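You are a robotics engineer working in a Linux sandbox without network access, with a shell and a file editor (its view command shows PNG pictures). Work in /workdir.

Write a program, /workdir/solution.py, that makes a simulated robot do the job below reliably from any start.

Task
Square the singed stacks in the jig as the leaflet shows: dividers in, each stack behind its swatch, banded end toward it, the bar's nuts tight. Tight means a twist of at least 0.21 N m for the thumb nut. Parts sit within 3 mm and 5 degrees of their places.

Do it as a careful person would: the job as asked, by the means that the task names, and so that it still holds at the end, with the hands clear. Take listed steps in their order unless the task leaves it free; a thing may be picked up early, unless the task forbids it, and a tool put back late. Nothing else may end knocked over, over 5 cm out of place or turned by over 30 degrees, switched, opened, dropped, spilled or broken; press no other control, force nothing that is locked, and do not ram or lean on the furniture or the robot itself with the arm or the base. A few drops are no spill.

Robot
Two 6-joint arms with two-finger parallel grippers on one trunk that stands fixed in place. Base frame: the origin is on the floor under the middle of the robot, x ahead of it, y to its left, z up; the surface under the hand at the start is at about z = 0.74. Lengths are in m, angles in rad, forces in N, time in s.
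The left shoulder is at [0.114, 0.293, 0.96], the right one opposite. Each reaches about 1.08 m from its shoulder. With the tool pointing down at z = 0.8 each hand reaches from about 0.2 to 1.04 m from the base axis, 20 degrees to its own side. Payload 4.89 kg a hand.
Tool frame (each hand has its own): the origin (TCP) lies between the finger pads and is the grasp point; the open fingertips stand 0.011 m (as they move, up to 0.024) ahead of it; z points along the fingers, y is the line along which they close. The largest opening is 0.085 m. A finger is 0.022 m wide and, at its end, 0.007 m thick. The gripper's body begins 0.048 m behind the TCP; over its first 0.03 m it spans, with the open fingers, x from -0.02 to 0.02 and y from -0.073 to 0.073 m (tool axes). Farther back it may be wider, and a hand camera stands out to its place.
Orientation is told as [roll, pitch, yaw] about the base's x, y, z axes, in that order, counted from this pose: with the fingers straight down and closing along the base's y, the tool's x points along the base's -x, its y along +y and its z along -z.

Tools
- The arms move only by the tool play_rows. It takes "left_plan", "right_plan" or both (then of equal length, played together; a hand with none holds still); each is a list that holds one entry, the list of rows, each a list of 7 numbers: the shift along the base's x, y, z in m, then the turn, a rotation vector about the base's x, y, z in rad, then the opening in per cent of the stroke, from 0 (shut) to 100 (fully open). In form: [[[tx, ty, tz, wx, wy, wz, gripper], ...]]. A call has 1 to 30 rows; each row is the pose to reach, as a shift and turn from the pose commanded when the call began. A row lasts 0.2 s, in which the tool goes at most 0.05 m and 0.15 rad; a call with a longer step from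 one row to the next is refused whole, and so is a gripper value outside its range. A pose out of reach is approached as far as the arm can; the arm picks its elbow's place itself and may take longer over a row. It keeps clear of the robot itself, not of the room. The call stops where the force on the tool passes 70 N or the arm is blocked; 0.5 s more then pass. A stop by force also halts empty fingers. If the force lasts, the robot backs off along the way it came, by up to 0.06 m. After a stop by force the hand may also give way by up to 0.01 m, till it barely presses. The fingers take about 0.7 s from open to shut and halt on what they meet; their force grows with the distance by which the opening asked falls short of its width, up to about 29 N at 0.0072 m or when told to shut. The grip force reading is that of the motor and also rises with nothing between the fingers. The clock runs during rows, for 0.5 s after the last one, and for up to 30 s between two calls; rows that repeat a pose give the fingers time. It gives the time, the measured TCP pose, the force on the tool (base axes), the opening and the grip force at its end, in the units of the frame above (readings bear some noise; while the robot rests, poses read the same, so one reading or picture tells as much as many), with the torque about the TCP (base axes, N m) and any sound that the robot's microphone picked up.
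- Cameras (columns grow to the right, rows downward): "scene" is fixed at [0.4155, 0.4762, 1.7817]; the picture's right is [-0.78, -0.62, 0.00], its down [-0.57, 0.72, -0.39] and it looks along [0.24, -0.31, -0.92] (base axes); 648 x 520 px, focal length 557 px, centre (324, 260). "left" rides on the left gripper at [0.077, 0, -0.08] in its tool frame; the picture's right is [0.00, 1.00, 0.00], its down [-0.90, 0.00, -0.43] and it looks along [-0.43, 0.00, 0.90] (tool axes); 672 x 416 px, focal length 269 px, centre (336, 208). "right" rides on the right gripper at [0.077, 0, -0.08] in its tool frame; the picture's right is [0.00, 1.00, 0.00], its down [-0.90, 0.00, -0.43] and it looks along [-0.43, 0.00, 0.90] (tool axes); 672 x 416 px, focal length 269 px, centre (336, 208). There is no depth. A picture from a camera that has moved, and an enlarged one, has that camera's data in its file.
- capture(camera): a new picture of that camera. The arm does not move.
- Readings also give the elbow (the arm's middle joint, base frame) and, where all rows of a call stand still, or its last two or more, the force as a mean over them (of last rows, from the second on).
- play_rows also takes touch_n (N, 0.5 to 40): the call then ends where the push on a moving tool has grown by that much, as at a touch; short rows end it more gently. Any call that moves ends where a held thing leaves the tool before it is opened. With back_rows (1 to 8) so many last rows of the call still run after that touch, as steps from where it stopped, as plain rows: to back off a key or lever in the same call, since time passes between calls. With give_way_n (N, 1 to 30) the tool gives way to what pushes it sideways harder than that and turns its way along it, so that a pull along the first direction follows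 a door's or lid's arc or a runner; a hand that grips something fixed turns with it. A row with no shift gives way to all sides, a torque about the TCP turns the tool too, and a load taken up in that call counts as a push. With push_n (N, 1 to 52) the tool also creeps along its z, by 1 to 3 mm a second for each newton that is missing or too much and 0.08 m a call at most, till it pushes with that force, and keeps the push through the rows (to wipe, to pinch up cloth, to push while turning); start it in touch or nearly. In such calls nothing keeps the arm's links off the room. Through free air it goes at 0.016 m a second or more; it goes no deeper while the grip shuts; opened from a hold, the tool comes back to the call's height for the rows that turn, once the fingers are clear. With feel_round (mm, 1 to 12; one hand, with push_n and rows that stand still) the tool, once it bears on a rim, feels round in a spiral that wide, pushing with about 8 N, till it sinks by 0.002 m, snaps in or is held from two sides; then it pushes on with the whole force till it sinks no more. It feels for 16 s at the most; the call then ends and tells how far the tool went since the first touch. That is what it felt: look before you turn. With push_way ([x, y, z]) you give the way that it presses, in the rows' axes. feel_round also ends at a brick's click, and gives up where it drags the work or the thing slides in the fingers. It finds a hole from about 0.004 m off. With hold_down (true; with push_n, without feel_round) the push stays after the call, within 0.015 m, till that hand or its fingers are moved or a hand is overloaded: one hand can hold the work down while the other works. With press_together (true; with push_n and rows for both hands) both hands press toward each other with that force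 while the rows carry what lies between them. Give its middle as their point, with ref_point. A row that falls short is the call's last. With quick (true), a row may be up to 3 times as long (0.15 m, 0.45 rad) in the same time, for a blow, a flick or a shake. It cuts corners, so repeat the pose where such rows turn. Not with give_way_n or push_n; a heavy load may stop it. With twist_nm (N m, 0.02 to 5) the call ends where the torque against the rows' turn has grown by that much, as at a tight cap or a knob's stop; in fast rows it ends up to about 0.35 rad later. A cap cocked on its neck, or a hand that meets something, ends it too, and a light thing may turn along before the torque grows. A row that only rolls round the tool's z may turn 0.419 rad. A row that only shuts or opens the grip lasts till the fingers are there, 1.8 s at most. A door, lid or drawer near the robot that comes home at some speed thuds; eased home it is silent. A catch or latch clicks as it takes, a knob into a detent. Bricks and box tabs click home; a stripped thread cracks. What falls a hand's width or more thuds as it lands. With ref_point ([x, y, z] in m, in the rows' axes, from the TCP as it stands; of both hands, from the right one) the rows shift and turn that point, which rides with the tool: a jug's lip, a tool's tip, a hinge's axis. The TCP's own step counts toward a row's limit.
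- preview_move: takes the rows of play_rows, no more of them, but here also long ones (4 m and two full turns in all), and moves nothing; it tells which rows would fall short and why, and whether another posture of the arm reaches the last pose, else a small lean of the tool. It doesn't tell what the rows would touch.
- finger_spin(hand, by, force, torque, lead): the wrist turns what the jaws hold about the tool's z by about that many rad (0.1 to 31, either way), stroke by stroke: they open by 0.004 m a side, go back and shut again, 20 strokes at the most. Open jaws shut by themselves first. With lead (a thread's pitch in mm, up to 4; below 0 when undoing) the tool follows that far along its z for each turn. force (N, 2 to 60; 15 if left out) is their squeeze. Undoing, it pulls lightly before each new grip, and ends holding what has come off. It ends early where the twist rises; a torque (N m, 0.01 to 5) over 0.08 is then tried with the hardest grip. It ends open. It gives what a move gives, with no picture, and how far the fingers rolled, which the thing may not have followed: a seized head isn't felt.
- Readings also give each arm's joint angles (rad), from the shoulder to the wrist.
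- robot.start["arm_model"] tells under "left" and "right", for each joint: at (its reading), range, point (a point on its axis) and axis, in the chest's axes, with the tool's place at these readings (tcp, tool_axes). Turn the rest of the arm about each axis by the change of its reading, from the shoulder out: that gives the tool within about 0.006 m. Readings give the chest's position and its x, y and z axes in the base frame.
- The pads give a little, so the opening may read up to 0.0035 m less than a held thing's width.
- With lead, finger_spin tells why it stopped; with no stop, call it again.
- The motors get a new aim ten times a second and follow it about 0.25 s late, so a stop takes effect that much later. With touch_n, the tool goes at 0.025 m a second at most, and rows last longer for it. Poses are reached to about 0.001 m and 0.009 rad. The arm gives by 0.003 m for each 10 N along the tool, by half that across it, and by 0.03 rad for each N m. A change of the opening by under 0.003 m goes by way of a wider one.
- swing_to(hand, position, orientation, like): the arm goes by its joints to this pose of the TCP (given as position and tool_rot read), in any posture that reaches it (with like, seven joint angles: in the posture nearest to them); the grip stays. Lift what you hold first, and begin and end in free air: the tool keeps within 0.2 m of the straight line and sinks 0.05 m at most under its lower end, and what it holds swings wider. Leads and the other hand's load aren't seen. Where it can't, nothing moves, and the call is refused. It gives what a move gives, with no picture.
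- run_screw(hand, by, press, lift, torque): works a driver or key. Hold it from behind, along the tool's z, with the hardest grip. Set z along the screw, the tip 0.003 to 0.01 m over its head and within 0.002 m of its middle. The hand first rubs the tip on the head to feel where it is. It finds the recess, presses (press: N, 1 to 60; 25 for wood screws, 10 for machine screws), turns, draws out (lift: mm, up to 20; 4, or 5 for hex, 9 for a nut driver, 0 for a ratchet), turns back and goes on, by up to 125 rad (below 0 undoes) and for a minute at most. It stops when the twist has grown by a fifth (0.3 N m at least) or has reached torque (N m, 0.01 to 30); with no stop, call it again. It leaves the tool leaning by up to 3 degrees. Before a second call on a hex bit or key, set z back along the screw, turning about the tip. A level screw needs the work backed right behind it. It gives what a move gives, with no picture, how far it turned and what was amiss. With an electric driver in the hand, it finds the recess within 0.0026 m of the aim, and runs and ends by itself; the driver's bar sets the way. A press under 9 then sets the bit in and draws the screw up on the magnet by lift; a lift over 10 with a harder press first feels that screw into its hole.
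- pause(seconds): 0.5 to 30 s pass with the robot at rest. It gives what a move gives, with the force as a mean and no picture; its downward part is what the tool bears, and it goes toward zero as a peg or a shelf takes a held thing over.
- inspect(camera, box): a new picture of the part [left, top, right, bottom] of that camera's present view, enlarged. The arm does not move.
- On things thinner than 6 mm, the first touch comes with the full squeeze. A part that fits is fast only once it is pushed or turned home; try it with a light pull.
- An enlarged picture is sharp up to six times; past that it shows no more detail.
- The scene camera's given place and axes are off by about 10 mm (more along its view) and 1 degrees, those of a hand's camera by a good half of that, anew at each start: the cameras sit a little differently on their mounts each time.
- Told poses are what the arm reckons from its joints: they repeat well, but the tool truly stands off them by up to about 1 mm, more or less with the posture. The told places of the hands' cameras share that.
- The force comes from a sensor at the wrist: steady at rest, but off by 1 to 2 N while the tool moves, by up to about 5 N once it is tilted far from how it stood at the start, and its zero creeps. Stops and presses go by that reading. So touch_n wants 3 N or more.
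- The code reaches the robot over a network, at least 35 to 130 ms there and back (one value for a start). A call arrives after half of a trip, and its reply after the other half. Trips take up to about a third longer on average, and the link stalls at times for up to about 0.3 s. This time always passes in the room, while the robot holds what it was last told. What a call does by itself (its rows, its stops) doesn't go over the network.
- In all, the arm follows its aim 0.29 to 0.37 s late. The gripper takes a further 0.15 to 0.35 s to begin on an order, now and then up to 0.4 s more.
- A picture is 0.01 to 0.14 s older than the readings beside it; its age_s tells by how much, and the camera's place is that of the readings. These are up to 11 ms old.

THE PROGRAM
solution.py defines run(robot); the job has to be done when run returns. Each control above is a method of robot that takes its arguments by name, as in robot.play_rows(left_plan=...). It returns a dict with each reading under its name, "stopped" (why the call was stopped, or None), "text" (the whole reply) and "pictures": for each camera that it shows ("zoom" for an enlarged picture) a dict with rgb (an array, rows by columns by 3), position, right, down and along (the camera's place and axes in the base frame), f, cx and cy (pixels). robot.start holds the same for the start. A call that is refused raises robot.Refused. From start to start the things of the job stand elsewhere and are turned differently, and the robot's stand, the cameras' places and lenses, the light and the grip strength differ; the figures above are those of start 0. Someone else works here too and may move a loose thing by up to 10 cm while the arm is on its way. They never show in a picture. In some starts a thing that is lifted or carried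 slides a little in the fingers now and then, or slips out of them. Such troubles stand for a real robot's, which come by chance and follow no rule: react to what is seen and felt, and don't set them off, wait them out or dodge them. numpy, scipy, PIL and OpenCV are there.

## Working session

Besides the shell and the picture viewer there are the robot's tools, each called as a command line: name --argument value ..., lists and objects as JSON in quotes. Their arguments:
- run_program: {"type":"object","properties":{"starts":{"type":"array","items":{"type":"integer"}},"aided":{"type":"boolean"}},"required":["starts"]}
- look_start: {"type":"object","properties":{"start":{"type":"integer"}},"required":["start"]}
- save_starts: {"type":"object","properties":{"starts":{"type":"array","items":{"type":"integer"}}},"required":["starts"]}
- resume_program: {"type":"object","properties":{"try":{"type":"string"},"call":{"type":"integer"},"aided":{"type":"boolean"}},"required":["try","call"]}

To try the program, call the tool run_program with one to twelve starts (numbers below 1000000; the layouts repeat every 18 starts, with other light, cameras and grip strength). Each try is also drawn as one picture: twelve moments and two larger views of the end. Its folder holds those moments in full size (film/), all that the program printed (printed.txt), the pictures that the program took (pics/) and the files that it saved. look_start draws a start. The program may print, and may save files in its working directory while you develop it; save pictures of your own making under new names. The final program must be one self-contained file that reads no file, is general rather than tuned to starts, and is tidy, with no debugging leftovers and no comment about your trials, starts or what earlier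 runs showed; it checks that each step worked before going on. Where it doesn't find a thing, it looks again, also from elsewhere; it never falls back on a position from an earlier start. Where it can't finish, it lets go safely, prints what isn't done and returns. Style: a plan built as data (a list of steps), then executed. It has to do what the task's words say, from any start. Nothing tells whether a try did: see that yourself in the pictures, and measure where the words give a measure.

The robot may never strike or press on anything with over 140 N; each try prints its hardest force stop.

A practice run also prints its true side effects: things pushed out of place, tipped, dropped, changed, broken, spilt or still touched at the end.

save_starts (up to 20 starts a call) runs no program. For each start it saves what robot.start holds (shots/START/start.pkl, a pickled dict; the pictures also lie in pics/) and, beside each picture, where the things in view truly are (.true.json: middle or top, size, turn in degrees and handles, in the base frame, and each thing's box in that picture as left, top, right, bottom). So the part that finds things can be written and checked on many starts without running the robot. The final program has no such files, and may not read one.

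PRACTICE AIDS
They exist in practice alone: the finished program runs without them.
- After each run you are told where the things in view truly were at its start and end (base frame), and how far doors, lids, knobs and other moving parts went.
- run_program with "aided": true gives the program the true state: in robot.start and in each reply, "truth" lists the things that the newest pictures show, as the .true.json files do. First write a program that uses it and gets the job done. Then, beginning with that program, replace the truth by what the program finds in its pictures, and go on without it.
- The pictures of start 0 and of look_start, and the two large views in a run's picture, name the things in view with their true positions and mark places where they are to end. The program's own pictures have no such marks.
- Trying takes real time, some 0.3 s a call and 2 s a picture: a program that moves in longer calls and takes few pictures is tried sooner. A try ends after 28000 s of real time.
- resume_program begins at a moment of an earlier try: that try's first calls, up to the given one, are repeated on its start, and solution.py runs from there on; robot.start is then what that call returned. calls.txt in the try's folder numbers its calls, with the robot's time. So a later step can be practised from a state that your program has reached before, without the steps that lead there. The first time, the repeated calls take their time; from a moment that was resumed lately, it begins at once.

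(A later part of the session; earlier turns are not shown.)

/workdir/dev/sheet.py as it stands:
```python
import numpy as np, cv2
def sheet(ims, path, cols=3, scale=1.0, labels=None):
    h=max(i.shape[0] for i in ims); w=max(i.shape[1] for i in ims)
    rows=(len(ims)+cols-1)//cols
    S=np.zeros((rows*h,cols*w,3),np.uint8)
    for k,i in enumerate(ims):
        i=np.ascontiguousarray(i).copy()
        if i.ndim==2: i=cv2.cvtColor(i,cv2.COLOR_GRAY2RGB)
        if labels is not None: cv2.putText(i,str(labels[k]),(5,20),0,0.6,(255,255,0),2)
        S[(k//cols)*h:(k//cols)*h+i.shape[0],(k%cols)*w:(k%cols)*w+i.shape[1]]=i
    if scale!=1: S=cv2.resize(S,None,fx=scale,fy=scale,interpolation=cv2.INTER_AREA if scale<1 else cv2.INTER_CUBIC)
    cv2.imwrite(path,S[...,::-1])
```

View /workdir/tmp/a.png

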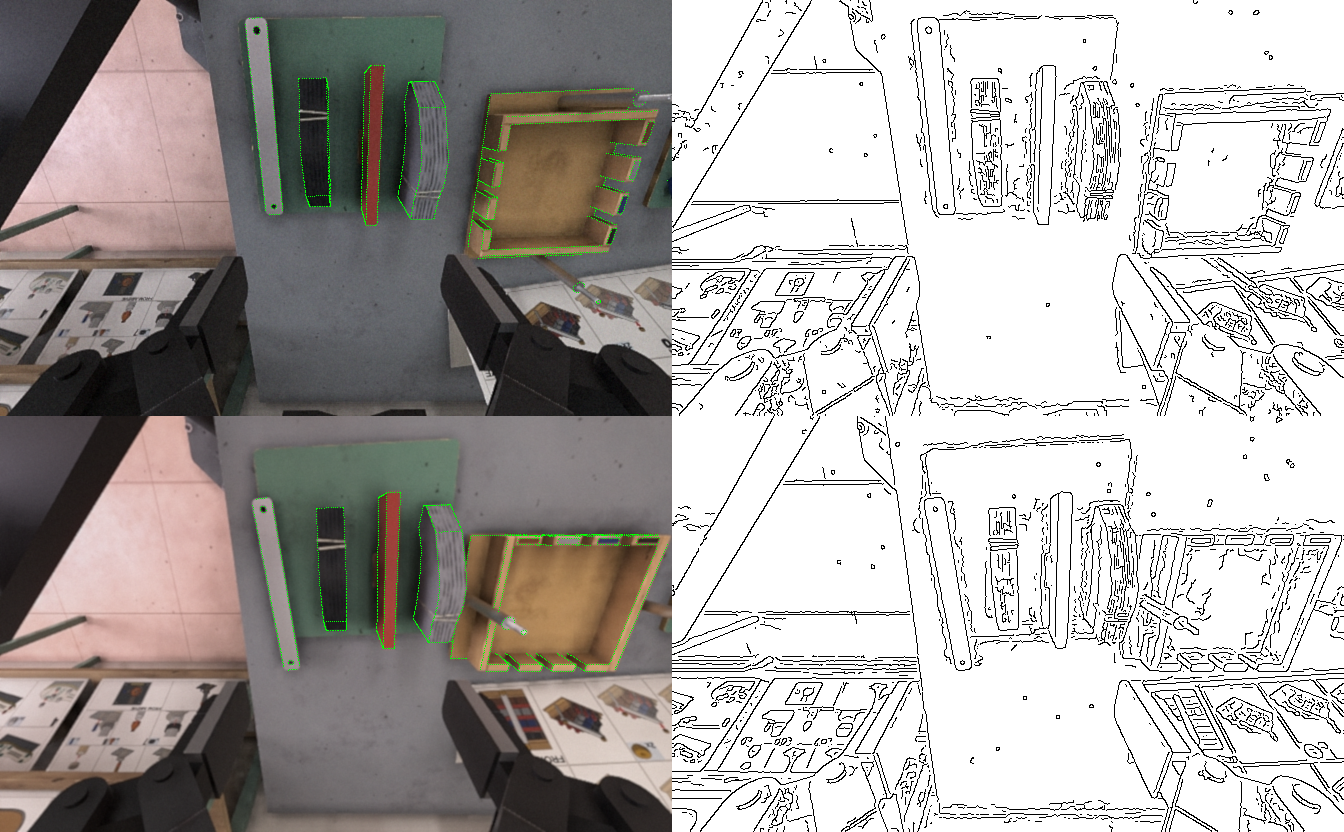

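```bash
cd /workdir && ls -la . src dev runs && cat src/00_head.py src/10_shapes.py
```

```text
.:
total 56
drwxr-xr-x  9 agent agent  4096 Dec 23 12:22 .
drwxr-xr-x 22 root  root   4096 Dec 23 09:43 ..
drwxr-xr-x  2 agent agent  4096 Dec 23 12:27 dev
drwxr-xr-x  2 agent agent  4096 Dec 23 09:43 pics
drwxr-xr-x 17 agent agent  4096 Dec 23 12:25 runs
drwxr-xr-x 20 agent agent  4096 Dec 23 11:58 shots
-rw-r--r--  1 agent agent 17548 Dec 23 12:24 solution.py
drwxr-xr-x  2 agent agent  4096 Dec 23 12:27 src
drwxr-xr-x  3 agent agent  4096 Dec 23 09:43 start0
drwxr-xr-x  3 agent agent  4096 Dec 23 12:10 tmp

dev:
total 56
drwxr-xr-x 2 agent agent 4096 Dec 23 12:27 .
drwxr-xr-x 9 agent agent 4096 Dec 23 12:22 ..
-rw-r--r-- 1 agent agent 2641 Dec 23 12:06 ba.py
-rw-r--r-- 1 agent agent 1633 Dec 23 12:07 ba2.py
-rw-r--r-- 1 agent agent 1776 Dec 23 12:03 base.py
-rw-r--r-- 1 agent agent 2192 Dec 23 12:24 collect.py
-rw-r--r-- 1 agent agent  938 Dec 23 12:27 lib.py
-rw-r--r-- 1 agent agent 3924 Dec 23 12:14 meas.py
-rw-r--r-- 1 agent agent 1849 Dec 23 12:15 mj.py
-rw-r--r-- 1 agent agent 1913 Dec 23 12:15 ms.py
-rw-r--r-- 1 agent agent 1225 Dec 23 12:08 orth.py
-rw-r--r-- 1 agent agent 1686 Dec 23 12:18 reach.py
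-rw-r--r-- 1 agent agent  672 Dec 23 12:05 sheet.py
-rw-r--r-- 1 agent agent 1778 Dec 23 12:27 t1.py

runs:
total 68
drwxr-xr-x 17 agent agent 4096 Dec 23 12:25 .
drwxr-xr-x  9 agent agent 4096 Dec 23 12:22 ..
drwxr-xr-x  4 agent agent 4096 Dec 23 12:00 002_start0
drwxr-xr-x  4 agent agent 4096 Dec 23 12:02 003_start3
drwxr-xr-x  4 agent agent 4096 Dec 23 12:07 004_start3
drwxr-xr-x  4 agent agent 4096 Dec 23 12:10 005_start3
drwxr-xr-x  4 agent agent 4096 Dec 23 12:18 006_start3
drwxr-xr-x  4 agent agent 4096 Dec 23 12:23 007_start0
drwxr-xr-x  4 agent agent 4096 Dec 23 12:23 007_start4
drwxr-xr-x  4 agent agent 4096 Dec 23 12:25 008_start0
drwxr-xr-x  4 agent agent 4096 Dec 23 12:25 008_start10
drwxr-xr-x  4 agent agent 4096 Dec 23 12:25 008_start14
drwxr-xr-x  4 agent agent 4096 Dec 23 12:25 008_start15
drwxr-xr-x  4 agent agent 4096 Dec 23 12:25 008_start16
drwxr-xr-x  4 agent agent 4096 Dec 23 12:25 008_start4
drwxr-xr-x  4 agent agent 4096 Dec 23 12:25 008_start7
drwxr-xr-x  4 agent agent 4096 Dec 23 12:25 008_start8

src:
total 48
drwxr-xr-x 2 agent agent  4096 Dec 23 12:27 .
drwxr-xr-x 9 agent agent  4096 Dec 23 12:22 ..
-rw-r--r-- 1 agent agent  2104 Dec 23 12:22 00_head.py
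-rw-r--r-- 1 agent agent  8426 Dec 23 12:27 10_shapes.py
-rw-r--r-- 1 agent agent 15542 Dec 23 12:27 20_vision.py
-rw-r--r-- 1 agent agent  4872 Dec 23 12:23 30_arm.py
"""Squares the singed stacks in the jig: dividers, stacks, clamp bar, thumb nuts.

The left arm does the work. Things are found by matching their shapes to the
edges and colours in its camera's pictures. Poses are 4 x 4 matrices in the
base frame; lengths are in m and angles in rad unless a name says otherwise.
"""
import itertools
from dataclasses import dataclass, field

import cv2
import numpy as np
from scipy.spatial import ConvexHull
from scipy.spatial.transform import Rotation

MM = 0.001
DEG = np.pi / 180
TABLE_Z = 0.74
BOARD_Z = TABLE_Z + 8.5 * MM
UP = np.array([0.0, 0.0, 1.0])


class Setback(Exception):
    """An attempt went wrong in a way that a fresh look and a new attempt may mend."""


class GiveUp(Exception):
    """The job cannot be carried on."""


# ---------------------------------------------------------------- geometry

def pose(position=(0, 0, 0), rotation=None):
    matrix = np.eye(4)
    matrix[:3, 3] = position
    if rotation is not None:
        matrix[:3, :3] = rotation
    return matrix


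def shift(x=0.0, y=0.0, z=0.0):
    return pose((x, y, z))


def turn(x=0.0, y=0.0, z=0.0):
    return pose(rotation=Rotation.from_rotvec([x, y, z]).as_matrix())


def inverse(matrix):
    return pose(-matrix[:3, 3] @ matrix[:3, :3], matrix[:3, :3].T)


def carry(matrix, points):
    return np.asarray(points) @ matrix[:3, :3].T + matrix[:3, 3]


def rotvec(matrix):
    return Rotation.from_matrix(matrix[:3, :3]).as_rotvec()


def twist(vector):
    """The pose given by a shift (first three numbers) and a rotation vector."""
    return shift(*vector[:3]) @ turn(*vector[3:])


def untwist(matrix):
    return np.r_[matrix[:3, 3], rotvec(matrix)]


def heading(matrix):
    return np.arctan2(matrix[1, 0], matrix[0, 0])


def unit(vectors):
    return vectors / np.maximum(np.linalg.norm(vectors, axis=-1, keepdims=True), 1e-12)


def wrap(angle):
    return (angle + np.pi) % (2 * np.pi) - np.pi


def span(half, step):
    count = int(round(half / step))
    return np.arange(-count, count + 1) * step


POINTING_DOWN = pose(rotation=np.diag([-1.0, 1.0, -1.0]))


# ------------------------------------------------- shapes (drawn up in mm)

def block(xs, ys, zs):
    return np.array(list(itertools.product(xs, ys, zs)), float)


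def ring(x, y, z, radius, sides=16):
    angles = np.arange(sides) * 2 * np.pi / sides
    radius = radius / np.cos(np.pi / sides) ** 0.67
    return np.c_[x + radius * np.cos(angles), y + radius * np.sin(angles), np.full(sides, z)]


def post(x, y, zs, radius):
    return np.vstack([ring(x, y, z, radius, 8) for z in zs])


def chain(corners):
    return list(zip(corners[:-1], corners[1:]))


def loop(corners):
    return chain([*corners, corners[0]])


def frame(xs, ys, z):
    return loop([(xs[0], ys[0], z), (xs[1], ys[0], z), (xs[1], ys[1], z), (xs[0], ys[1], z)])


def uprights(xs, ys, zs):
    return [((x, y, zs[0]), (x, y, zs[1])) for x in xs for y in ys]


def along(segments, step):
    """Points spread along the segments, and the segments' directions there."""
    points, tangents = [], []
    for start, end in np.array(segments, float):
        count = max(1, int(np.linalg.norm(end - start) / step))
        points.append(start + np.outer((np.arange(count) + 0.5) / count, end - start))
        tangents.append(np.tile(unit(end - start), (count, 1)))
    return np.vstack(points) * MM, np.vstack(tangents)


class Solids:
    """Convex pieces, for telling what they hide and how near a point comes to them."""

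    def __init__(self, clouds):
        self.corners = np.vstack(clouds) * MM
        faces = [np.unique(ConvexHull(cloud * MM).equations.round(7), axis=0) for cloud in clouds]
        most = max(map(len, faces))
        self.planes = np.array([np.resize(face, (most, 4)) for face in faces], np.float32)

    def heights(self, points):
        points = np.asarray(points, np.float32)
        return np.tensordot(points, self.planes[..., :3], (-1, -1)) + self.planes[..., 3]

    def distance(self, points):
        return self.heights(points).max(-1).min(-1)

    def hide(self, points, eye, skin):
        """Which points the pieces, grown by skin, hide from the eye."""
        near, far = self.heights(points) - skin, self.heights(eye) - skin
        with np.errstate(all="ignore"):
            cut = near / (near - far)
        enter = np.where((near > 0) & (far <= 0), cut, 0).max(-1)
        leave = np.where((near <= 0) & (far > 0), cut, 1).min(-1)
        return ((enter < leave) & ~((near > 0) & (far > 0)).any(-1)).any(-1)


class Shape:
    """Solid pieces, the edges that show from above, further edges, and coloured spots."""

    def __init__(self, name, clouds, top_edges, other_edges, spots, step, period=360):
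        self.name, self.period = name, period
        self.solids = Solids(clouds)
        self.edges = along(top_edges + other_edges, step)
        self.outline = along(top_edges, 4 * step)
        self.spots = np.array(spots, float) * MM
        self.low, self.high = self.solids.corners.min(0), self.solids.corners.max(0)
        self.middle = (self.low + self.high) / 2


PITCH, SLOT, FLOOR, WALL, SHOULDER, STUD_TIP = 52.45, 16.95, 12.4, 55.4, 120.0, 150.0
BAYS = [-1.5 * PITCH, -0.5 * PITCH, 0.5 * PITCH, 1.5 * PITCH]
SLOTS = [-PITCH, 0.0, PITCH]
STUDS = [(-123.0, -4.0), (123.0, -4.0)]


def jig_shape():
    """x runs from stud to stud, the swatches are on the -y wall, z = 0 is the table."""
    base, brim = ((-136.8, 136.8), (-103, 103)), WALL - 2
    clouds = [block(*base, (0, FLOOR))]
    top = [edge for edge in frame(*base, FLOOR) if edge[0][0] == edge[1][0]]
    other = [edge for edge in frame(*base, FLOOR) if edge not in top]
    spots = [(x, y, FLOOR) for x in (-50, 0, 50) for y in (-40, 0, 40)]
    for side in (-1, 1):
        clouds.append(block((side * 96.4, side * 108.4), (-103, 103), (FLOOR, brim)))
        top += [((side * 96.4, -90, brim), (side * 96.4, 90, brim)),
                ((side * 106.4, -100, WALL), (side * 106.4, 100, WALL))]
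        spots += [(side * 102, y, WALL) for y in (-80, -40, 40, 80)]
        for bay in BAYS:
            xs, ys = (bay - (PITCH - SLOT) / 2, bay + (PITCH - SLOT) / 2), (side * 91, side * 103)
            clouds.append(block(xs, ys, (FLOOR, brim)))
            other += uprights([x for x in xs if abs(x) < 90], ys, (FLOOR, brim))
            if side > 0:
                top += [edge for edge in frame(xs, ys, brim) if abs(edge[0][0] + edge[1][0]) < 180]
                spots.append((bay, 97, WALL))
    for bay in BAYS:
        top += frame((bay - 14.05, bay + 14.05), (-101, -93), WALL + 0.2)
        other += loop([(bay + x, -103.8, z) for x, z in ((-14, 21.4), (14, 21.4), (14, 51.1), (-14, 51.1))])
    for x, y in STUDS:
        clouds += [post(x, y, (FLOOR, SHOULDER), 7.8), post(x, y, (SHOULDER, STUD_TIP - 1), 4)]
        top += loop(ring(x, y, SHOULDER, 8, 8))
        other += loop(ring(x, y, STUD_TIP, 3, 8))
    return Shape("jig", clouds, top, other, spots, 3)


def divider_shape():
    """x is the thickness, y the length, z = 0 the foot."""
    xs, ys = (-8, 8), (-103, 103)
    return Shape("divider", [block(xs, ys, (0, 69.8))], frame(xs, ys, 69.8),
                 frame(xs, ys, 0) + uprights(xs, ys, (0, 69.8)),
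                 [(0, y, 69.8) for y in range(-96, 97, 16)], 2.5, 180)


STACK_SIDE = [(-83.2, 0), (-88.9, 83.8), (-60.5, 89.7), (-32.6, 103.5), (-2.9, 105.7), (55.9, 75.8), (87.9, 29.9),
              (88.9, 15.9), (61.1, 0), (30.7, 19.6), (2.0, 21.8), (-26.8, 18.8), (-55.2, 11.8)]


def stack_shape():
    """x is the thickness, y the length with the band toward -y, z = 0 the feet."""
    half = 16.05
    pieces = [(0, 1, 2, 12), (12, 2, 3, 11), (11, 3, 4, 10), (10, 4, 5, 9), (9, 5, 6, 7, 8)]
    clouds = [np.array([(x, *STACK_SIDE[i]) for x in (-half, half) for i in piece]) for piece in pieces]
    top, other = [], []
    for x in (-half, half):
        corners = [(x, *corner) for corner in STACK_SIDE]
        top += chain(corners[1:7])
        other += chain(corners[6:] + corners[:2])
    across = [((-half, *corner), (half, *corner)) for corner in STACK_SIDE]
    spots = along(chain([(0, *corner) for corner in STACK_SIDE[3:7]]) + [((0, -85, 84), (0, -62, 89))], 10)[0]
    return Shape("stack", clouds, top + [across[1], across[6]], other + [across[i] for i in (0, 5, 7)],
                 spots / MM, 2.5)


def bar_shape():
    """x is the width, y the length, z = 0 the underside."""
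    top = [((x, -131, 14), (x, 131, 14)) for x in (-13.95, 13.95)]
    top += [((-9, y, 14), (9, y, 14)) for y in (-136.85, 136.85)]
    top += loop(ring(0, -123, 14, 4.5, 8)) + loop(ring(0, 123, 14, 4.5, 8))
    return Shape("bar", [block((-14, 14), (-137, 137), (0, 14))], top, [],
                 [(0, y, 14) for y in range(-110, 111, 20)], 3, 180)


def nut_shape():
    return Shape("nut", [post(0, 0, (0, 16.5), 14.5)], loop(ring(0, 0, 16.5, 14, 24)) + loop(ring(0, 0, 16.5, 4.3, 10)),
                 [], ring(0, 0, 16.5, 9, 8), 3, 1)


JIG, DIVIDER, STACK, BAR, NUT = jig_shape(), divider_shape(), stack_shape(), bar_shape(), nut_shape()


def finger_reach(opening):
    """How far the fingertips stand ahead of the TCP at this opening."""
    return np.interp(opening, [0, 0.018, 0.035, 0.051, 0.07, 0.085], [24, 23.7, 22.8, 20.7, 16.2, 10.8]) * MM


def finger_pieces(opening):
    """Pads, finger backs, knuckles and links in the tool's frame, in mm."""
    inner, tip = opening / MM / 2, finger_reach(opening) / MM
    elbow = np.interp(opening, [0.018, 0.085], [-69, -89])
    clouds = []
    for side in (-1, 1):
        outlines = [(11, [(inner, tip), (inner + 8, tip), (inner, tip - 38), (inner + 8, tip - 38)]),
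                    (7.5, [(inner + 8, tip - 6), (inner + 14.5, tip - 6), (inner + 8, tip - 42), (inner + 14.5, tip - 42)]),
                    (14, [(inner + 2, tip - 38), (inner + 14.5, tip - 39), (inner + 31, tip - 45), (inner + 33, tip - 52),
                          (68, elbow), (62, elbow - 7), (20, -85), (inner + 1, tip - 48)])]
        clouds += [np.array([(x, side * y, z) for x in (-half, half) for y, z in outline]) for half, outline in outlines]
    return clouds


@dataclass(eq=False)
class Thing:
    shape: Shape
    colour: str
    pose: np.ndarray
    seat: np.ndarray = None

    def __str__(self):
        return f"{self.colour} {self.shape.name}"

    @property
    def middle(self):
        return carry(self.pose, self.shape.middle)

    @property
    def corners(self):
        return carry(self.pose, self.shape.solids.corners)
```

```bash
cd /workdir && cat src/20_vision.py
```

```text
# ------------------------------------------------------------------ vision

def camera_pose(picture):
    axes = np.array([picture["right"], picture["down"], picture["along"]]).T
    return pose(picture["position"], Rotation.from_matrix(axes).as_matrix())


@dataclass
class Camera:
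    """The hand camera's told place on the tool, how far it truly is from there, and its idea of grey."""
    mount: np.ndarray
    error: np.ndarray = field(default_factory=pose)
    grey: np.ndarray = field(default_factory=lambda: np.full(3, 120.0))


class View:
    """One picture, with its edges sorted by direction."""

    DIRECTIONS = 12

    def __init__(self, picture, camera, opening):
        self.camera, self.told = camera, camera_pose(picture)
        self.focal, self.centre = picture["f"], np.array([picture["cx"], picture["cy"]]) - 0.5
        self.rgb = np.asarray(picture["rgb"], np.float32)
        self.size = np.array(self.rgb.shape[1::-1])
        self.fingers = [cloud * MM for cloud in finger_pieces(opening) + [block((-19, 19), (-32, 32), (-85, -49))]]
        tones = np.log(self.rgb + 25)
        self.tones = cv2.GaussianBlur(tones, (0, 0), 0.7)
        self.gaps, self.grain = self.edge_gaps(cv2.GaussianBlur(tones, (0, 0), 1.0))
        self.cache = {}

    @classmethod
    def edge_gaps(cls, tones):
        """For each direction, every pixel's distance to the nearest edge that runs that way."""
        dx, dy = (cv2.Sobel(tones, cv2.CV_32F, *order) / 8 for order in ((1, 0), (0, 1)))
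        channel = (dx ** 2 + dy ** 2).argmax(2)[..., None]
        dx, dy = (np.take_along_axis(slope, channel, 2)[..., 0] for slope in (dx, dy))
        grain = float(np.percentile(np.hypot(dx, dy), 30))
        level = max(0.012, 2.6 * grain) * 4000
        edges = cv2.Canny(np.int16(dx * 4000), np.int16(dy * 4000), level, 1.6 * level, L2gradient=True) > 0
        runs = np.arctan2(dx, -dy)
        gaps = [cv2.distanceTransform(np.uint8(~(edges & (np.cos(2 * (runs - way)) > np.cos(40 * DEG)))), cv2.DIST_L2, 3)
                for way in np.arange(cls.DIRECTIONS) * np.pi / cls.DIRECTIONS]
        return np.minimum(gaps, 250).astype(np.float16), grain

    @property
    def pose(self):
        return self.told @ self.camera.error

    @property
    def eye(self):
        return self.pose[:3, 3]

    @property
    def tool(self):
        return self.told @ inverse(self.camera.mount)

    def pixels(self, seen):
        """Picture places of points given in the camera's frame."""
        return seen[..., :2] / np.maximum(seen[..., 2:], 0.005) * self.focal + self.centre

    def project(self, points):
        return self.pixels(carry(inverse(self.pose), points))

    def on_plane(self, pixels, height):
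        rays = np.c_[(pixels - self.centre) / self.focal, np.ones(len(pixels))] @ self.pose[:3, :3].T
        return self.eye + rays * (height - self.eye[2]) / np.minimum(rays[:, 2:], -1e-3)

    def remembered(self, name, make):
        key = name, self.camera.error.tobytes(), self.camera.grey.tobytes()
        if key not in self.cache:
            self.cache[key] = make()
        return self.cache[key]

    def free_pixels(self):
        """The picture without its border and without the fingers."""
        free = np.zeros(self.rgb.shape[:2], np.uint8)
        free[4:-4, 4:-4] = 1
        for cloud in self.fingers:
            outline = cv2.convexHull(np.int32(self.project(carry(self.tool, cloud))))
            cv2.fillConvexPoly(free, outline, 0)
            cv2.polylines(free, [outline], True, 0, int(self.focal / 35))
        return free > 0

    def lookup(self, pixels):
        """Rows and columns for picture places, and whether the picture shows them."""
        columns, rows = np.moveaxis(np.clip(pixels + 0.5, 0, self.size - 1).astype(np.intp), -1, 0)
        return rows, columns, self.remembered("free", self.free_pixels)[rows, columns]

    def likeness(self, colour):
        return self.remembered(colour, lambda: likeness(cv2.blur(self.rgb, (3, 3)), self.camera.grey, colour))

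    def edge_misses(self, seen, tangents):
        """How far edge points (camera frame) lie from like edges in the picture: in px, in m, and if shown."""
        rows, columns, shown = self.lookup(self.pixels(seen))
        runs = tangents[..., :2] * seen[..., 2:] - seen[..., :2] * tangents[..., 2:]
        way = np.rint(np.arctan2(runs[..., 1], runs[..., 0]) * self.DIRECTIONS / np.pi).astype(np.intp)
        gaps = self.gaps[way % self.DIRECTIONS, rows, columns].astype(np.float32)
        return gaps, gaps * seen[..., 2] / self.focal, shown

    def visible_edges(self, thing, others):
        """The thing's edge points that nothing hides, and their directions, in its own frame."""
        points, tangents = thing.shape.edges
        keep = np.flatnonzero(self.lookup(self.project(carry(thing.pose, points)))[2])
        for other in [thing] + [other for other in others if other is not thing]:
            local = inverse(other.pose)
            skin = -0.5 * MM if other is thing else 1 * MM
            keep = keep[~other.shape.solids.hide(carry(local @ thing.pose, points[keep]), carry(local, self.eye), skin)]
        return points[keep], tangents[keep]

    def match_edges(self, place, points, tangents, radius):
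        """Finds the picture's edge within radius of each point: the points, their pixels, the normals there."""
        seen = carry(inverse(self.pose) @ place, points)
        pixels = self.pixels(seen)
        runs = unit(self.project(carry(place, points + 1e-4 * tangents)) - pixels)
        normals = np.c_[-runs[:, 1], runs[:, 0]]
        radii = np.clip(radius * self.focal / seen[:, 2], 1.5, 14)
        steps = span(np.ceil(radii.max()) + 1.5, 0.5)
        grid = (pixels[:, None, None] + steps[:, None, None] * normals[:, None, None]
                + np.arange(-2, 3)[:, None] * runs[:, None, None]).reshape(len(points), -1, 2).astype(np.float32)
        profiles = cv2.remap(self.tones, grid[..., 0], grid[..., 1], cv2.INTER_CUBIC, borderMode=cv2.BORDER_REPLICATE)
        profiles = np.exp(profiles.reshape(len(points), len(steps), 5, 3).mean(2))
        slopes = np.linalg.norm((profiles[:, 2:] - profiles[:, :-2]) / profiles.mean(1, keepdims=True), axis=2)
        before, peak, after = slopes[:, :-2], slopes[:, 1:-1], slopes[:, 2:]
        floor = max(0.014, 2 * self.grain)
        merit = ((peak >= before) & (peak > after) & (peak > floor)) * np.sqrt(np.minimum(peak, 0.2))
        merit = merit * np.exp(-(steps[2:-2] / radii[:, None]) ** 2) * (np.abs(steps[2:-2]) <= radii[:, None])
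        best = np.arange(len(points)), merit.argmax(1)
        offsets = steps[2:-2][best[1]] + 0.25 * (before - after)[best] / np.minimum((before - 2 * peak + after)[best], -1e-9)
        found = merit[best] > 0
        return points[found], (pixels + offsets[:, None] * normals)[found], normals[found]


def likeness(rgb, grey, colour):
    """How well pixels pass for a named colour, from 0 to 1, going by their tint against grey."""
    red, green, blue = np.moveaxis(np.log((rgb + 6) / (grey + 6)), -1, 0)
    features = red - green, green - blue, (red + green + blue) / 3
    outside = [np.maximum(low - value, value - high) / soft
               for value, (low, high), soft in zip(features, COLOURS[colour], (0.08, 0.08, 0.2))]
    return np.clip(1 - np.max(outside, 0), 0, 1).astype(np.float32)


# Ranges of log(red / green), log(green / blue) and log brightness.
COLOURS = {
    "red": ((0.65, 2.0), (-0.2, 0.4), (-2.0, 0.5)),
    "blue": ((-1.0, -0.15), (-1.3, -0.35), (-2.0, 0.5)),
    "brown": ((0.3, 0.65), (0.2, 0.65), (-1.8, -0.1)),
    "black": ((-0.15, 0.15), (-0.2, 0.15), (-3.0, -0.75)),
    "grey": ((-0.08, 0.1), (-0.15, 0.08), (-0.55, 0.8)),
    "steel": ((-0.08, 0.1), (-0.15, 0.1), (-0.7, 1.2)),
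    "brass": ((0.0, 0.5), (0.75, 2.5), (-1.5, 1.0)),
    "wooden": ((0.15, 0.45), (0.25, 0.8), (-0.9, 0.7)),
    "green": ((-0.6, -0.15), (0.05, 0.4), (-1.0, 0.5)),
}


def edge_rows(view, place, points, pixels, normals):
    """Misses in px, and how they change as the thing (own frame) or the camera (own frame) moves."""
    relative = inverse(view.pose) @ place
    seen = carry(relative, points)
    misses = ((pixels - view.pixels(seen)) * normals).sum(1)
    pull = np.c_[normals, -(normals * seen[:, :2]).sum(1) / seen[:, 2]] * view.focal / seen[:, 2:]
    own = pull @ relative[:3, :3]
    return misses, np.c_[own, np.cross(points, own)], -np.c_[pull, np.cross(seen, pull)]


def solve(misses, slopes, scale, prior_misses, prior_slopes):
    """One robust least-squares step, held by a prior."""
    weights = EDGE_WEIGHT / (1 + (misses / scale) ** 2)
    return np.linalg.solve(slopes.T @ (slopes * weights[:, None]) + prior_slopes.T @ prior_slopes,
                           slopes.T @ (misses * weights) + prior_slopes.T @ prior_misses)


EDGE_WEIGHT = 0.5


def freedom(x, y, z, about_x, about_y, about_z):
    """How far a thing may be from where it is expected, in its own frame: mm, then degrees."""
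    return np.array([x * MM, y * MM, z * MM, about_x * DEG, about_y * DEG, about_z * DEG])


STANDING = freedom(20, 20, 1.0, 0.3, 0.3, 10)
FREE = freedom(20, 20, 10, 6, 6, 10)


def fit(thing, views, others, leeway=STANDING, expected=None, radii=(3, 1.6, 0.9)):
    """Moves the thing's pose onto the edges in the views. Returns the share of its edges that they show."""
    expected = thing.pose if expected is None else expected
    for radius in radii:
        visible = [(view, *view.visible_edges(thing, others)) for view in views]
        visible = [entry for entry in visible if len(entry[1]) >= 6]
        if not visible:
            return 0.0
        for _ in range(2):
            matches = [(view, view.match_edges(thing.pose, *edges, radius * MM)) for view, *edges in visible]
            for _ in range(3):
                misses, slopes, _ = map(np.concatenate, zip(*(edge_rows(view, thing.pose, *match) for view, match in matches)))
                step = solve(misses, slopes, 0.2 + 0.4 * radius, -untwist(inverse(expected) @ thing.pose) / leeway,
                             np.diag(1 / leeway))
                thing.pose = thing.pose @ twist(step)
    return support(thing, views, others)


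def support(thing, views, others):
    """The share of the thing's visible edge points that lie on an edge in the pictures."""
    hits = []
    for view in views:
        points, tangents = view.visible_edges(thing, others)
        relative = inverse(view.pose) @ thing.pose
        in_pixels, in_metres, _ = view.edge_misses(carry(relative, points), tangents @ relative[:3, :3].T)
        hits.append((in_pixels < 1.2) | (in_metres < 0.7 * MM))
    hits = np.concatenate(hits)
    return hits.sum() / max(len(hits), 15)


def rate(shape, colour, places, views, slack, stride=1):
    """How well each of many poses agrees with the views' edges and colours, from 0 to 1."""
    points, tangents = (values[::stride].astype(np.float32) for values in shape.outline)
    spots = shape.spots[::stride].astype(np.float32)
    totals = np.zeros((4, len(places)), np.float32)
    for view in views:
        relative = (inverse(view.pose) @ places).astype(np.float32)
        axes, origins = relative[:, :3, :3].transpose(0, 2, 1), relative[:, None, :3, 3]
        _, misses, shown = view.edge_misses(points @ axes + origins, tangents @ axes)
        rows, columns, spotted = view.lookup(view.pixels(spots @ axes + origins))
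        totals += [(np.clip(1 - misses / slack, 0, 1) * shown).sum(1), shown.sum(1),
                   (view.likeness(colour)[rows, columns] * spotted).sum(1), spotted.sum(1)]
    edges = totals[0] / np.maximum(totals[1], 0.5 * len(points) * min(len(views), 2))
    return edges * (0.2 + 0.8 * totals[2] / np.maximum(totals[3], 2))


def nudges(*ranges):
    """All poses on a grid of shifts along and turns about x, y and z."""
    grid = np.array(list(itertools.product(*(np.atleast_1d(values) for values in ranges))), float)
    places = np.tile(np.eye(4), (len(grid), 1, 1))
    places[:, :3, 3], places[:, :3, :3] = grid[:, :3], Rotation.from_rotvec(grid[:, 3:]).as_matrix()
    return places


def climb(shape, colour, place, views, step):
    """Improves a pose on the level by trying ever smaller shifts and turns."""
    lever = max(shape.high[:2].max(), 0.05)
    for size in (step, step / 2, step / 4):
        tries = shift(*place[:3, 3]) @ nudges(span(2 * size, size), span(2 * size, size), 0, 0, 0,
                                              span(2 * size / lever, size / lever)) @ pose(rotation=place[:3, :3])
        scores = rate(shape, colour, tries, views, max(3 * size, 3 * MM))
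        place = tries[scores.argmax()]
    return scores.max(), place


def search(shape, colour, views, cells, stances, count):
    """The best distinct poses of a shape, as (score, pose), over cells (x, y) and stances at any heading."""
    places = []
    for stance in stances:
        crown = np.c_[cells, np.full(len(cells), carry(stance, shape.spots)[:, 2].max())]
        votes = np.zeros((2, len(cells)))
        for view in views:
            rows, columns, shown = view.lookup(view.project(crown))
            votes += [cv2.dilate(view.likeness(colour), np.ones((5, 5)))[rows, columns] * shown, shown]
        spots = np.tile(np.eye(4), (len(cells), 1, 1))
        spots[:, :2, 3] = cells
        spots = spots[votes[0] > 0.6 * np.maximum(votes[1], 1)]
        for angle in np.arange(0, shape.period, 6) * DEG:
            tries = spots @ turn(z=angle) @ stance
            if len(tries) > 300:
                rough = rate(shape, colour, tries, views, 9 * MM, len(shape.outline[0]) // 7)
                tries = tries[np.argsort(-rough)[:300]]
            places.append(tries)
    places = np.concatenate(places)
    if not len(places):
        return []
    scores = rate(shape, colour, places, views, 9 * MM)
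    found = []
    while len(found) < count and scores.max() > 0.15:
        best = places[scores.argmax()]
        found.append(climb(shape, colour, best, views, 3 * MM))
        near = np.linalg.norm(places[:, :3, 3] - best[:3, 3], axis=1) < 20 * MM
        aligned = (places[:, :3, :3] * best[:3, :3]).sum((1, 2)) > 2.85
        scores[near & (aligned | (shape is NUT))] = 0
    return sorted(found, key=lambda entry: -entry[0])


def calibrate(jig, views, others):
    """Finds the camera's error from views of the jig from many sides. Returns the misses left, in px."""
    camera, sightings = views[0].camera, []
    for view in views:
        copy = Thing(JIG, jig.colour, climb(JIG, jig.colour, jig.pose, [view], 6 * MM)[1])
        if fit(copy, [view], others, freedom(20, 20, 20, 1.5, 1.5, 10), radii=(4, 3, 1.6, 0.9)) > 0.4:
            sightings.append((view, view.match_edges(copy.pose, *view.visible_edges(copy, others), 0.9 * MM)))
    if len(sightings) < 4:
        return np.inf
    leeway = np.r_[freedom(50, 50, 20, 0.5, 0.5, 30), freedom(10, 10, 10, 1.5, 1.5, 1.5)]
    level = shift(*jig.pose[:2, 3], TABLE_Z) @ turn(z=heading(jig.pose))
    for scale in (20, 8, 3, 1.5, 1, 1, 1):
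        rows = [edge_rows(view, jig.pose, *match) for view, match in sightings]
        misses, of_jig, of_camera = map(np.concatenate, zip(*rows))
        step = solve(misses, np.c_[of_jig, of_camera], scale,
                     -np.r_[untwist(inverse(level) @ jig.pose), untwist(camera.error)] / leeway, np.diag(1 / leeway))
        jig.pose, camera.error = jig.pose @ twist(step[:6]), camera.error @ twist(step[6:])
    return max(np.median(np.abs(row[0])) for row in rows)
```

```bash
cd /workdir && cat src/30_arm.py dev/lib.py dev/t1.py dev/collect.py
```

```text
# --------------------------------------------------------------------- arm

class Arm:
    """One arm: its reach, its moves and its latest readings."""

    STROKE = 0.0852

    def __init__(self, robot, side):
        self.robot, self.side = robot, side
        self.reply = robot.start
        self.opening = self.width
        model = robot.start["arm_model"][side]
        points = np.array(model["point"]) + robot.start["chest position"]
        axes, tcp = np.array(model["axis"]), np.add(model["tcp"], robot.start["chest position"])
        wrist = points[6] + axes[6] * ((points[5] - points[6]) @ axes[6])
        self.base = points[0]
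        self.upper, self.fore = (np.linalg.norm(np.cross(points[j] - points[i], axes[1])) for i, j in ((1, 3), (3, 4)))
        self.wrist_length = abs((wrist - points[4]) @ axes[5])
        self.hand_length = np.linalg.norm(wrist - tcp)
        self.sideways = (wrist - self.base) @ axes[1]
        self.roll_limit = model["range"][6][1]

    def reading(self, name):
        return self.reply[f"{self.side}_{name}"]

    @property
    def pose(self):
        rotation = Rotation.from_euler("xyz", self.reading("tool_rot")).as_matrix()
        return pose(self.reading("position"), rotation) @ POINTING_DOWN

    @property
    def width(self):
        return self.reading("grip_width")

    def posture(self, tool):
        """For a tool pose: reach to spare, the last joint's angle, and points along wrist and forearm."""
        x_axis, _, z_axis, tcp = tool[:3].T
        wrist = tcp - self.hand_length * z_axis
        out = wrist - self.base
        bearing = np.arctan2(out[1], out[0]) - np.arcsin(np.clip(self.sideways / np.hypot(*out[:2]), -1, 1))
        across = np.array([-np.sin(bearing), np.cos(bearing), 0])
        link = unit(np.cross(z_axis, across))
        bend = wrist - self.wrist_length * link
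        hinge = bend - across * self.sideways
        spare = self.upper + self.fore - np.linalg.norm(hinge - self.base)
        roll = np.arctan2(np.cross(link, x_axis) @ z_axis, -link @ x_axis)
        links = [wrist + 0.06 * z_axis, wrist, (wrist + bend) / 2, bend, (bend + hinge) / 2, hinge,
                 *(hinge + part * (self.base - hinge) for part in (0.1, 0.2, 0.3))]
        return spare, roll, np.array(links)

    def reaches(self, tool, spare=0.003):
        has, roll, _ = self.posture(tool)
        return has > spare and abs(roll) < self.roll_limit - 0.1

    def route(self, start, goal):
        """Tool poses along a straight line, yawing the way round that the last joint allows."""
        def split(tool):
            yaw = np.arctan2(-tool[0, 1], tool[1, 1])
            return yaw, turn(z=-yaw) @ pose(rotation=tool[:3, :3])

        (yaw, tilt), (goal_yaw, goal_tilt) = split(start), split(goal)
        sweep = wrap(goal_yaw - yaw)
        sweep += 2 * np.pi * round((self.posture(goal)[1] - self.posture(start)[1] - sweep) / (2 * np.pi))
        lean, way = rotvec(goal_tilt @ tilt.T), goal[:3, 3] - start[:3, 3]
        rows = max(np.linalg.norm(way) / 0.045, (abs(sweep) + np.linalg.norm(lean)) / 0.14)
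        pace = np.ones(int(np.ceil(rows + 1e-9)) + 2)
        pace[0] = pace[-1] = 0.5
        return [pose(start[:3, 3] + part * way) @ turn(z=yaw + part * sweep) @ turn(*(part * lean)) @ tilt
                for part in np.cumsum(pace) / pace.sum()]

    def call(self, control, **arguments):
        self.reply = getattr(self.robot, control)(**arguments)
        return self.reply["stopped"]

    def play(self, rows, **options):
        """Plays rows of shift and turn at the present opening; tells why they were stopped, if they were."""
        percent = float(np.clip(100 * self.opening / self.STROKE, 0, 100))
        plan = [[*map(float, row), percent] for row in rows]
        return self.call("play_rows", **{f"{self.side}_plan": [plan]}, **options)

    def move(self, goal, start=None, **options):
        """Goes straight to a tool pose. start is the present pose, where a picture told it more finely."""
        here = self.pose if start is None else start
        route = self.route(here, goal)
        for first in range(0, len(route), 20):
            leg = route[first:first + 20]
            rows = [[*(tool[:3, 3] - here[:3, 3]), *rotvec(tool @ inverse(here))] for tool in leg]
            stopped = self.play(rows + rows[-1:], **options)
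            if stopped:
                return stopped
            here = leg[-1]
        return None

    def slide(self, way, step=0.02, **options):
        """Shifts the tool without turning it."""
        count = int(np.clip(np.ceil(np.linalg.norm(way) / step), 1, 29))
        rows = [[*(np.asarray(way) * (row + 1) / count), 0, 0, 0] for row in range(count)]
        return self.play(rows + rows[-1:], **options)

    def grip(self, opening):
        self.opening = opening
        self.play([[0] * 6] * 4)


import glob, pickle, time, sys, json
for _f in sorted(glob.glob('/workdir/src/[0-9]*.py')): exec(compile(open(_f).read(), _f, 'exec'))
from sheet import sheet
np.set_printoptions(precision=2, suppress=True, linewidth=170)
KIND={'squaring jig':(JIG,'wooden'),'divider':(DIVIDER,'red'),'clamp bar':(BAR,'steel'),'thumb nut':(NUT,'brass')}
for _c in('black','blue','grey','brown'): KIND[_c+' lining stack']=(STACK,_c)
def true_things(T):
    out=[]
    for t in T:
        if t['name'] in KIND:
            sh,c=KIND[t['name']]
            out.append(Thing(sh,c,shift(*t['centre'][:2],t['centre'][2]-t['size'][2]/2)@turn(z=(t['yaw']+(90 if sh is BAR else 0))*DEG)))
    return out
def overlay(view,things,gain=1.0):
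    im=np.clip(view.rgb*gain,0,255).astype(np.uint8)
    for t in things:
        p,_=view.visible_edges(t,things)
        for u in view.project(carry(t.pose,p)): im[int(round(u[1])),int(round(u[0]))]=(0,255,0)
    return im
from lib import *
stats={}; ims=[]
for s in (0,4,7,8,10,14,15,16):
    D=pickle.load(open(f'../runs/008_start{s}/log.pkl','rb')); L=D['log']; T=true_things(D['truth'])
    m=[inverse(l['tool'])@camera_pose(l['pic']) for l in L]
    cam=Camera(m[0]@twist(np.mean([untwist(inverse(m[0])@x) for x in m],0)))
    t0=time.time(); V=[View(l['pic'],cam,l['width']) for l in L]; t1=time.time()
    px=np.concatenate([v.rgb[40:200:4,::4].reshape(-1,3) for v in V[:4]]); lg=np.log(px+6)
    k=(np.abs(lg[:,0]-lg[:,1])<0.2)&(np.abs(lg[:,2]-lg[:,1])<0.2); cam.grey=np.median(px[k],0)
    jig=[t for t in T if t.shape is JIG][0]; j0=jig.pose.copy()
    r=calibrate(jig,V[4:],[]); t2=time.time()
    print(s,'mount',cam.mount[:3,3]*1e3,'err',untwist(cam.error)*1e3,'res %.2f'%r,'jig',untwist(inverse(j0)@jig.pose)*1e3,'grey',cam.grey,'t %.1f %.1f'%(t1-t0,t2-t1),'grain %.4f'%V[0].grain)
    o=''
    for t in T:
        p0=t.pose.copy(); _,t.pose=climb(t.shape,t.colour,t.pose,V[:4],2*MM); q=fit(t,V[:4],T,FREE if t.shape is STACK else STANDING)
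        o+=f' {t.colour} {q:.2f} {np.linalg.norm(untwist(inverse(p0)@t.pose)[:3])*1e3:.1f}|'
        for v in V:
            X=carry(t.pose,t.shape.spots); r_,c_,sh=v.lookup(v.project(X))
            for u in T: sh&=~u.shape.solids.hide(carry(inverse(u.pose),X),carry(inverse(u.pose),v.eye),-1e-3 if u is t else 2e-3)
            if (v in V[:4] or t.shape is JIG): stats.setdefault(t.colour,[]).append(np.log((cv2.blur(v.rgb,(3,3))[r_[sh],c_[sh]]+6)/(cam.grey+6)))
    print('  ',o)
    if s in(7,8): ims+=[overlay(V[3],T),np.uint8(V[3].gaps.min(0)>0)*255]
for c,x in stats.items():
    x=np.concatenate(x); f=np.c_[x[:,0]-x[:,1],x[:,1]-x[:,2],x.mean(1)]
    print(c,len(x),*np.percentile(f,[1,10,50,90,99],axis=0).T)
sheet(ims,'../tmp/a.png',2)
def view_pose(arm, target, dist, yaw, pitch, roll, mount):
    axis = unit(np.cross(target - arm.base, UP))
    for out in range(0, 50, 5):
        tool = turn(*(axis * out * DEG)) @ turn(z=yaw) @ turn(x=roll) @ turn(y=pitch) @ POINTING_DOWN
        cam = tool @ mount
        tool = pose(np.asarray(target) - dist * cam[:3, 2] - cam[:3, 3]) @ tool
        if arm.reaches(tool, 0.02): break
    return tool

def run(robot):
    import pickle
    arm, other = Arm(robot, 'left'), Arm(robot, 'right')
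    p = robot.start['pictures']['left']
    mount = inverse(arm.pose) @ pose(p['position'], np.array([p['right'], p['down'], p['along']]).T)
    log = []
    truth = {t['name'] + str(t['centre']): t for t in robot.start['truth']}
    print(other.move(shift(0.36, -0.38, 1.12) @ POINTING_DOWN))
    jig = [t for t in truth.values() if t['name'] == 'squaring jig'][0]
    c = np.array([*jig['centre'][:2], 0.78])
    def shot(tool, tag, k=1):
        if not arm.reaches(tool): print('skip', tag, arm.posture(tool)[:2]); return
        st = arm.move(tool)
        r = robot.capture(camera='left') if k == 1 else robot.inspect(camera='left', box=[int(336 - 336 / k), int(208 - 208 / k), int(336 + 336 / k), int(208 + 208 / k)])
        if st or np.abs(untwist(inverse(tool) @ arm.pose)[3:]).max() > 0.01: print(tag, st, np.round(untwist(inverse(tool) @ arm.pose) * 1000, 1), round(arm.posture(arm.pose)[1], 3), arm.reading('joint angles')[6], round(arm.posture(tool)[0], 3))
        truth.update({t['name'] + str(t['centre']): t for t in r['truth']})
        log.append(dict(tag=tag, pic=list(r['pictures'].values())[0], tool=arm.pose, width=arm.width))
    arm.slide([0, 0, 1.1 - arm.pose[2, 3]])
    for k in (0.33, 0.11, -0.11, -0.33):
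        shot(view_pose(arm, c + k * np.array([.707, .707, 0]) + [0.02, -0.02, 0], 0.42, -45 * DEG, 5 * DEG, 0, mount), 'survey')
    for yaw, pitch, roll in ((-135, 10, 0), (-80, -20, 0), (-45, 25, 0), (0, 0, 22), (45, -15, 0), (120, 15, 0)):
        shot(view_pose(arm, c, 0.33, yaw * DEG, pitch * DEG, roll * DEG, mount), 'cal', 1.4)
    pickle.dump(dict(log=log, truth=list(truth.values()), scene=robot.start['pictures']['scene']), open('log.pkl', 'wb'))
```

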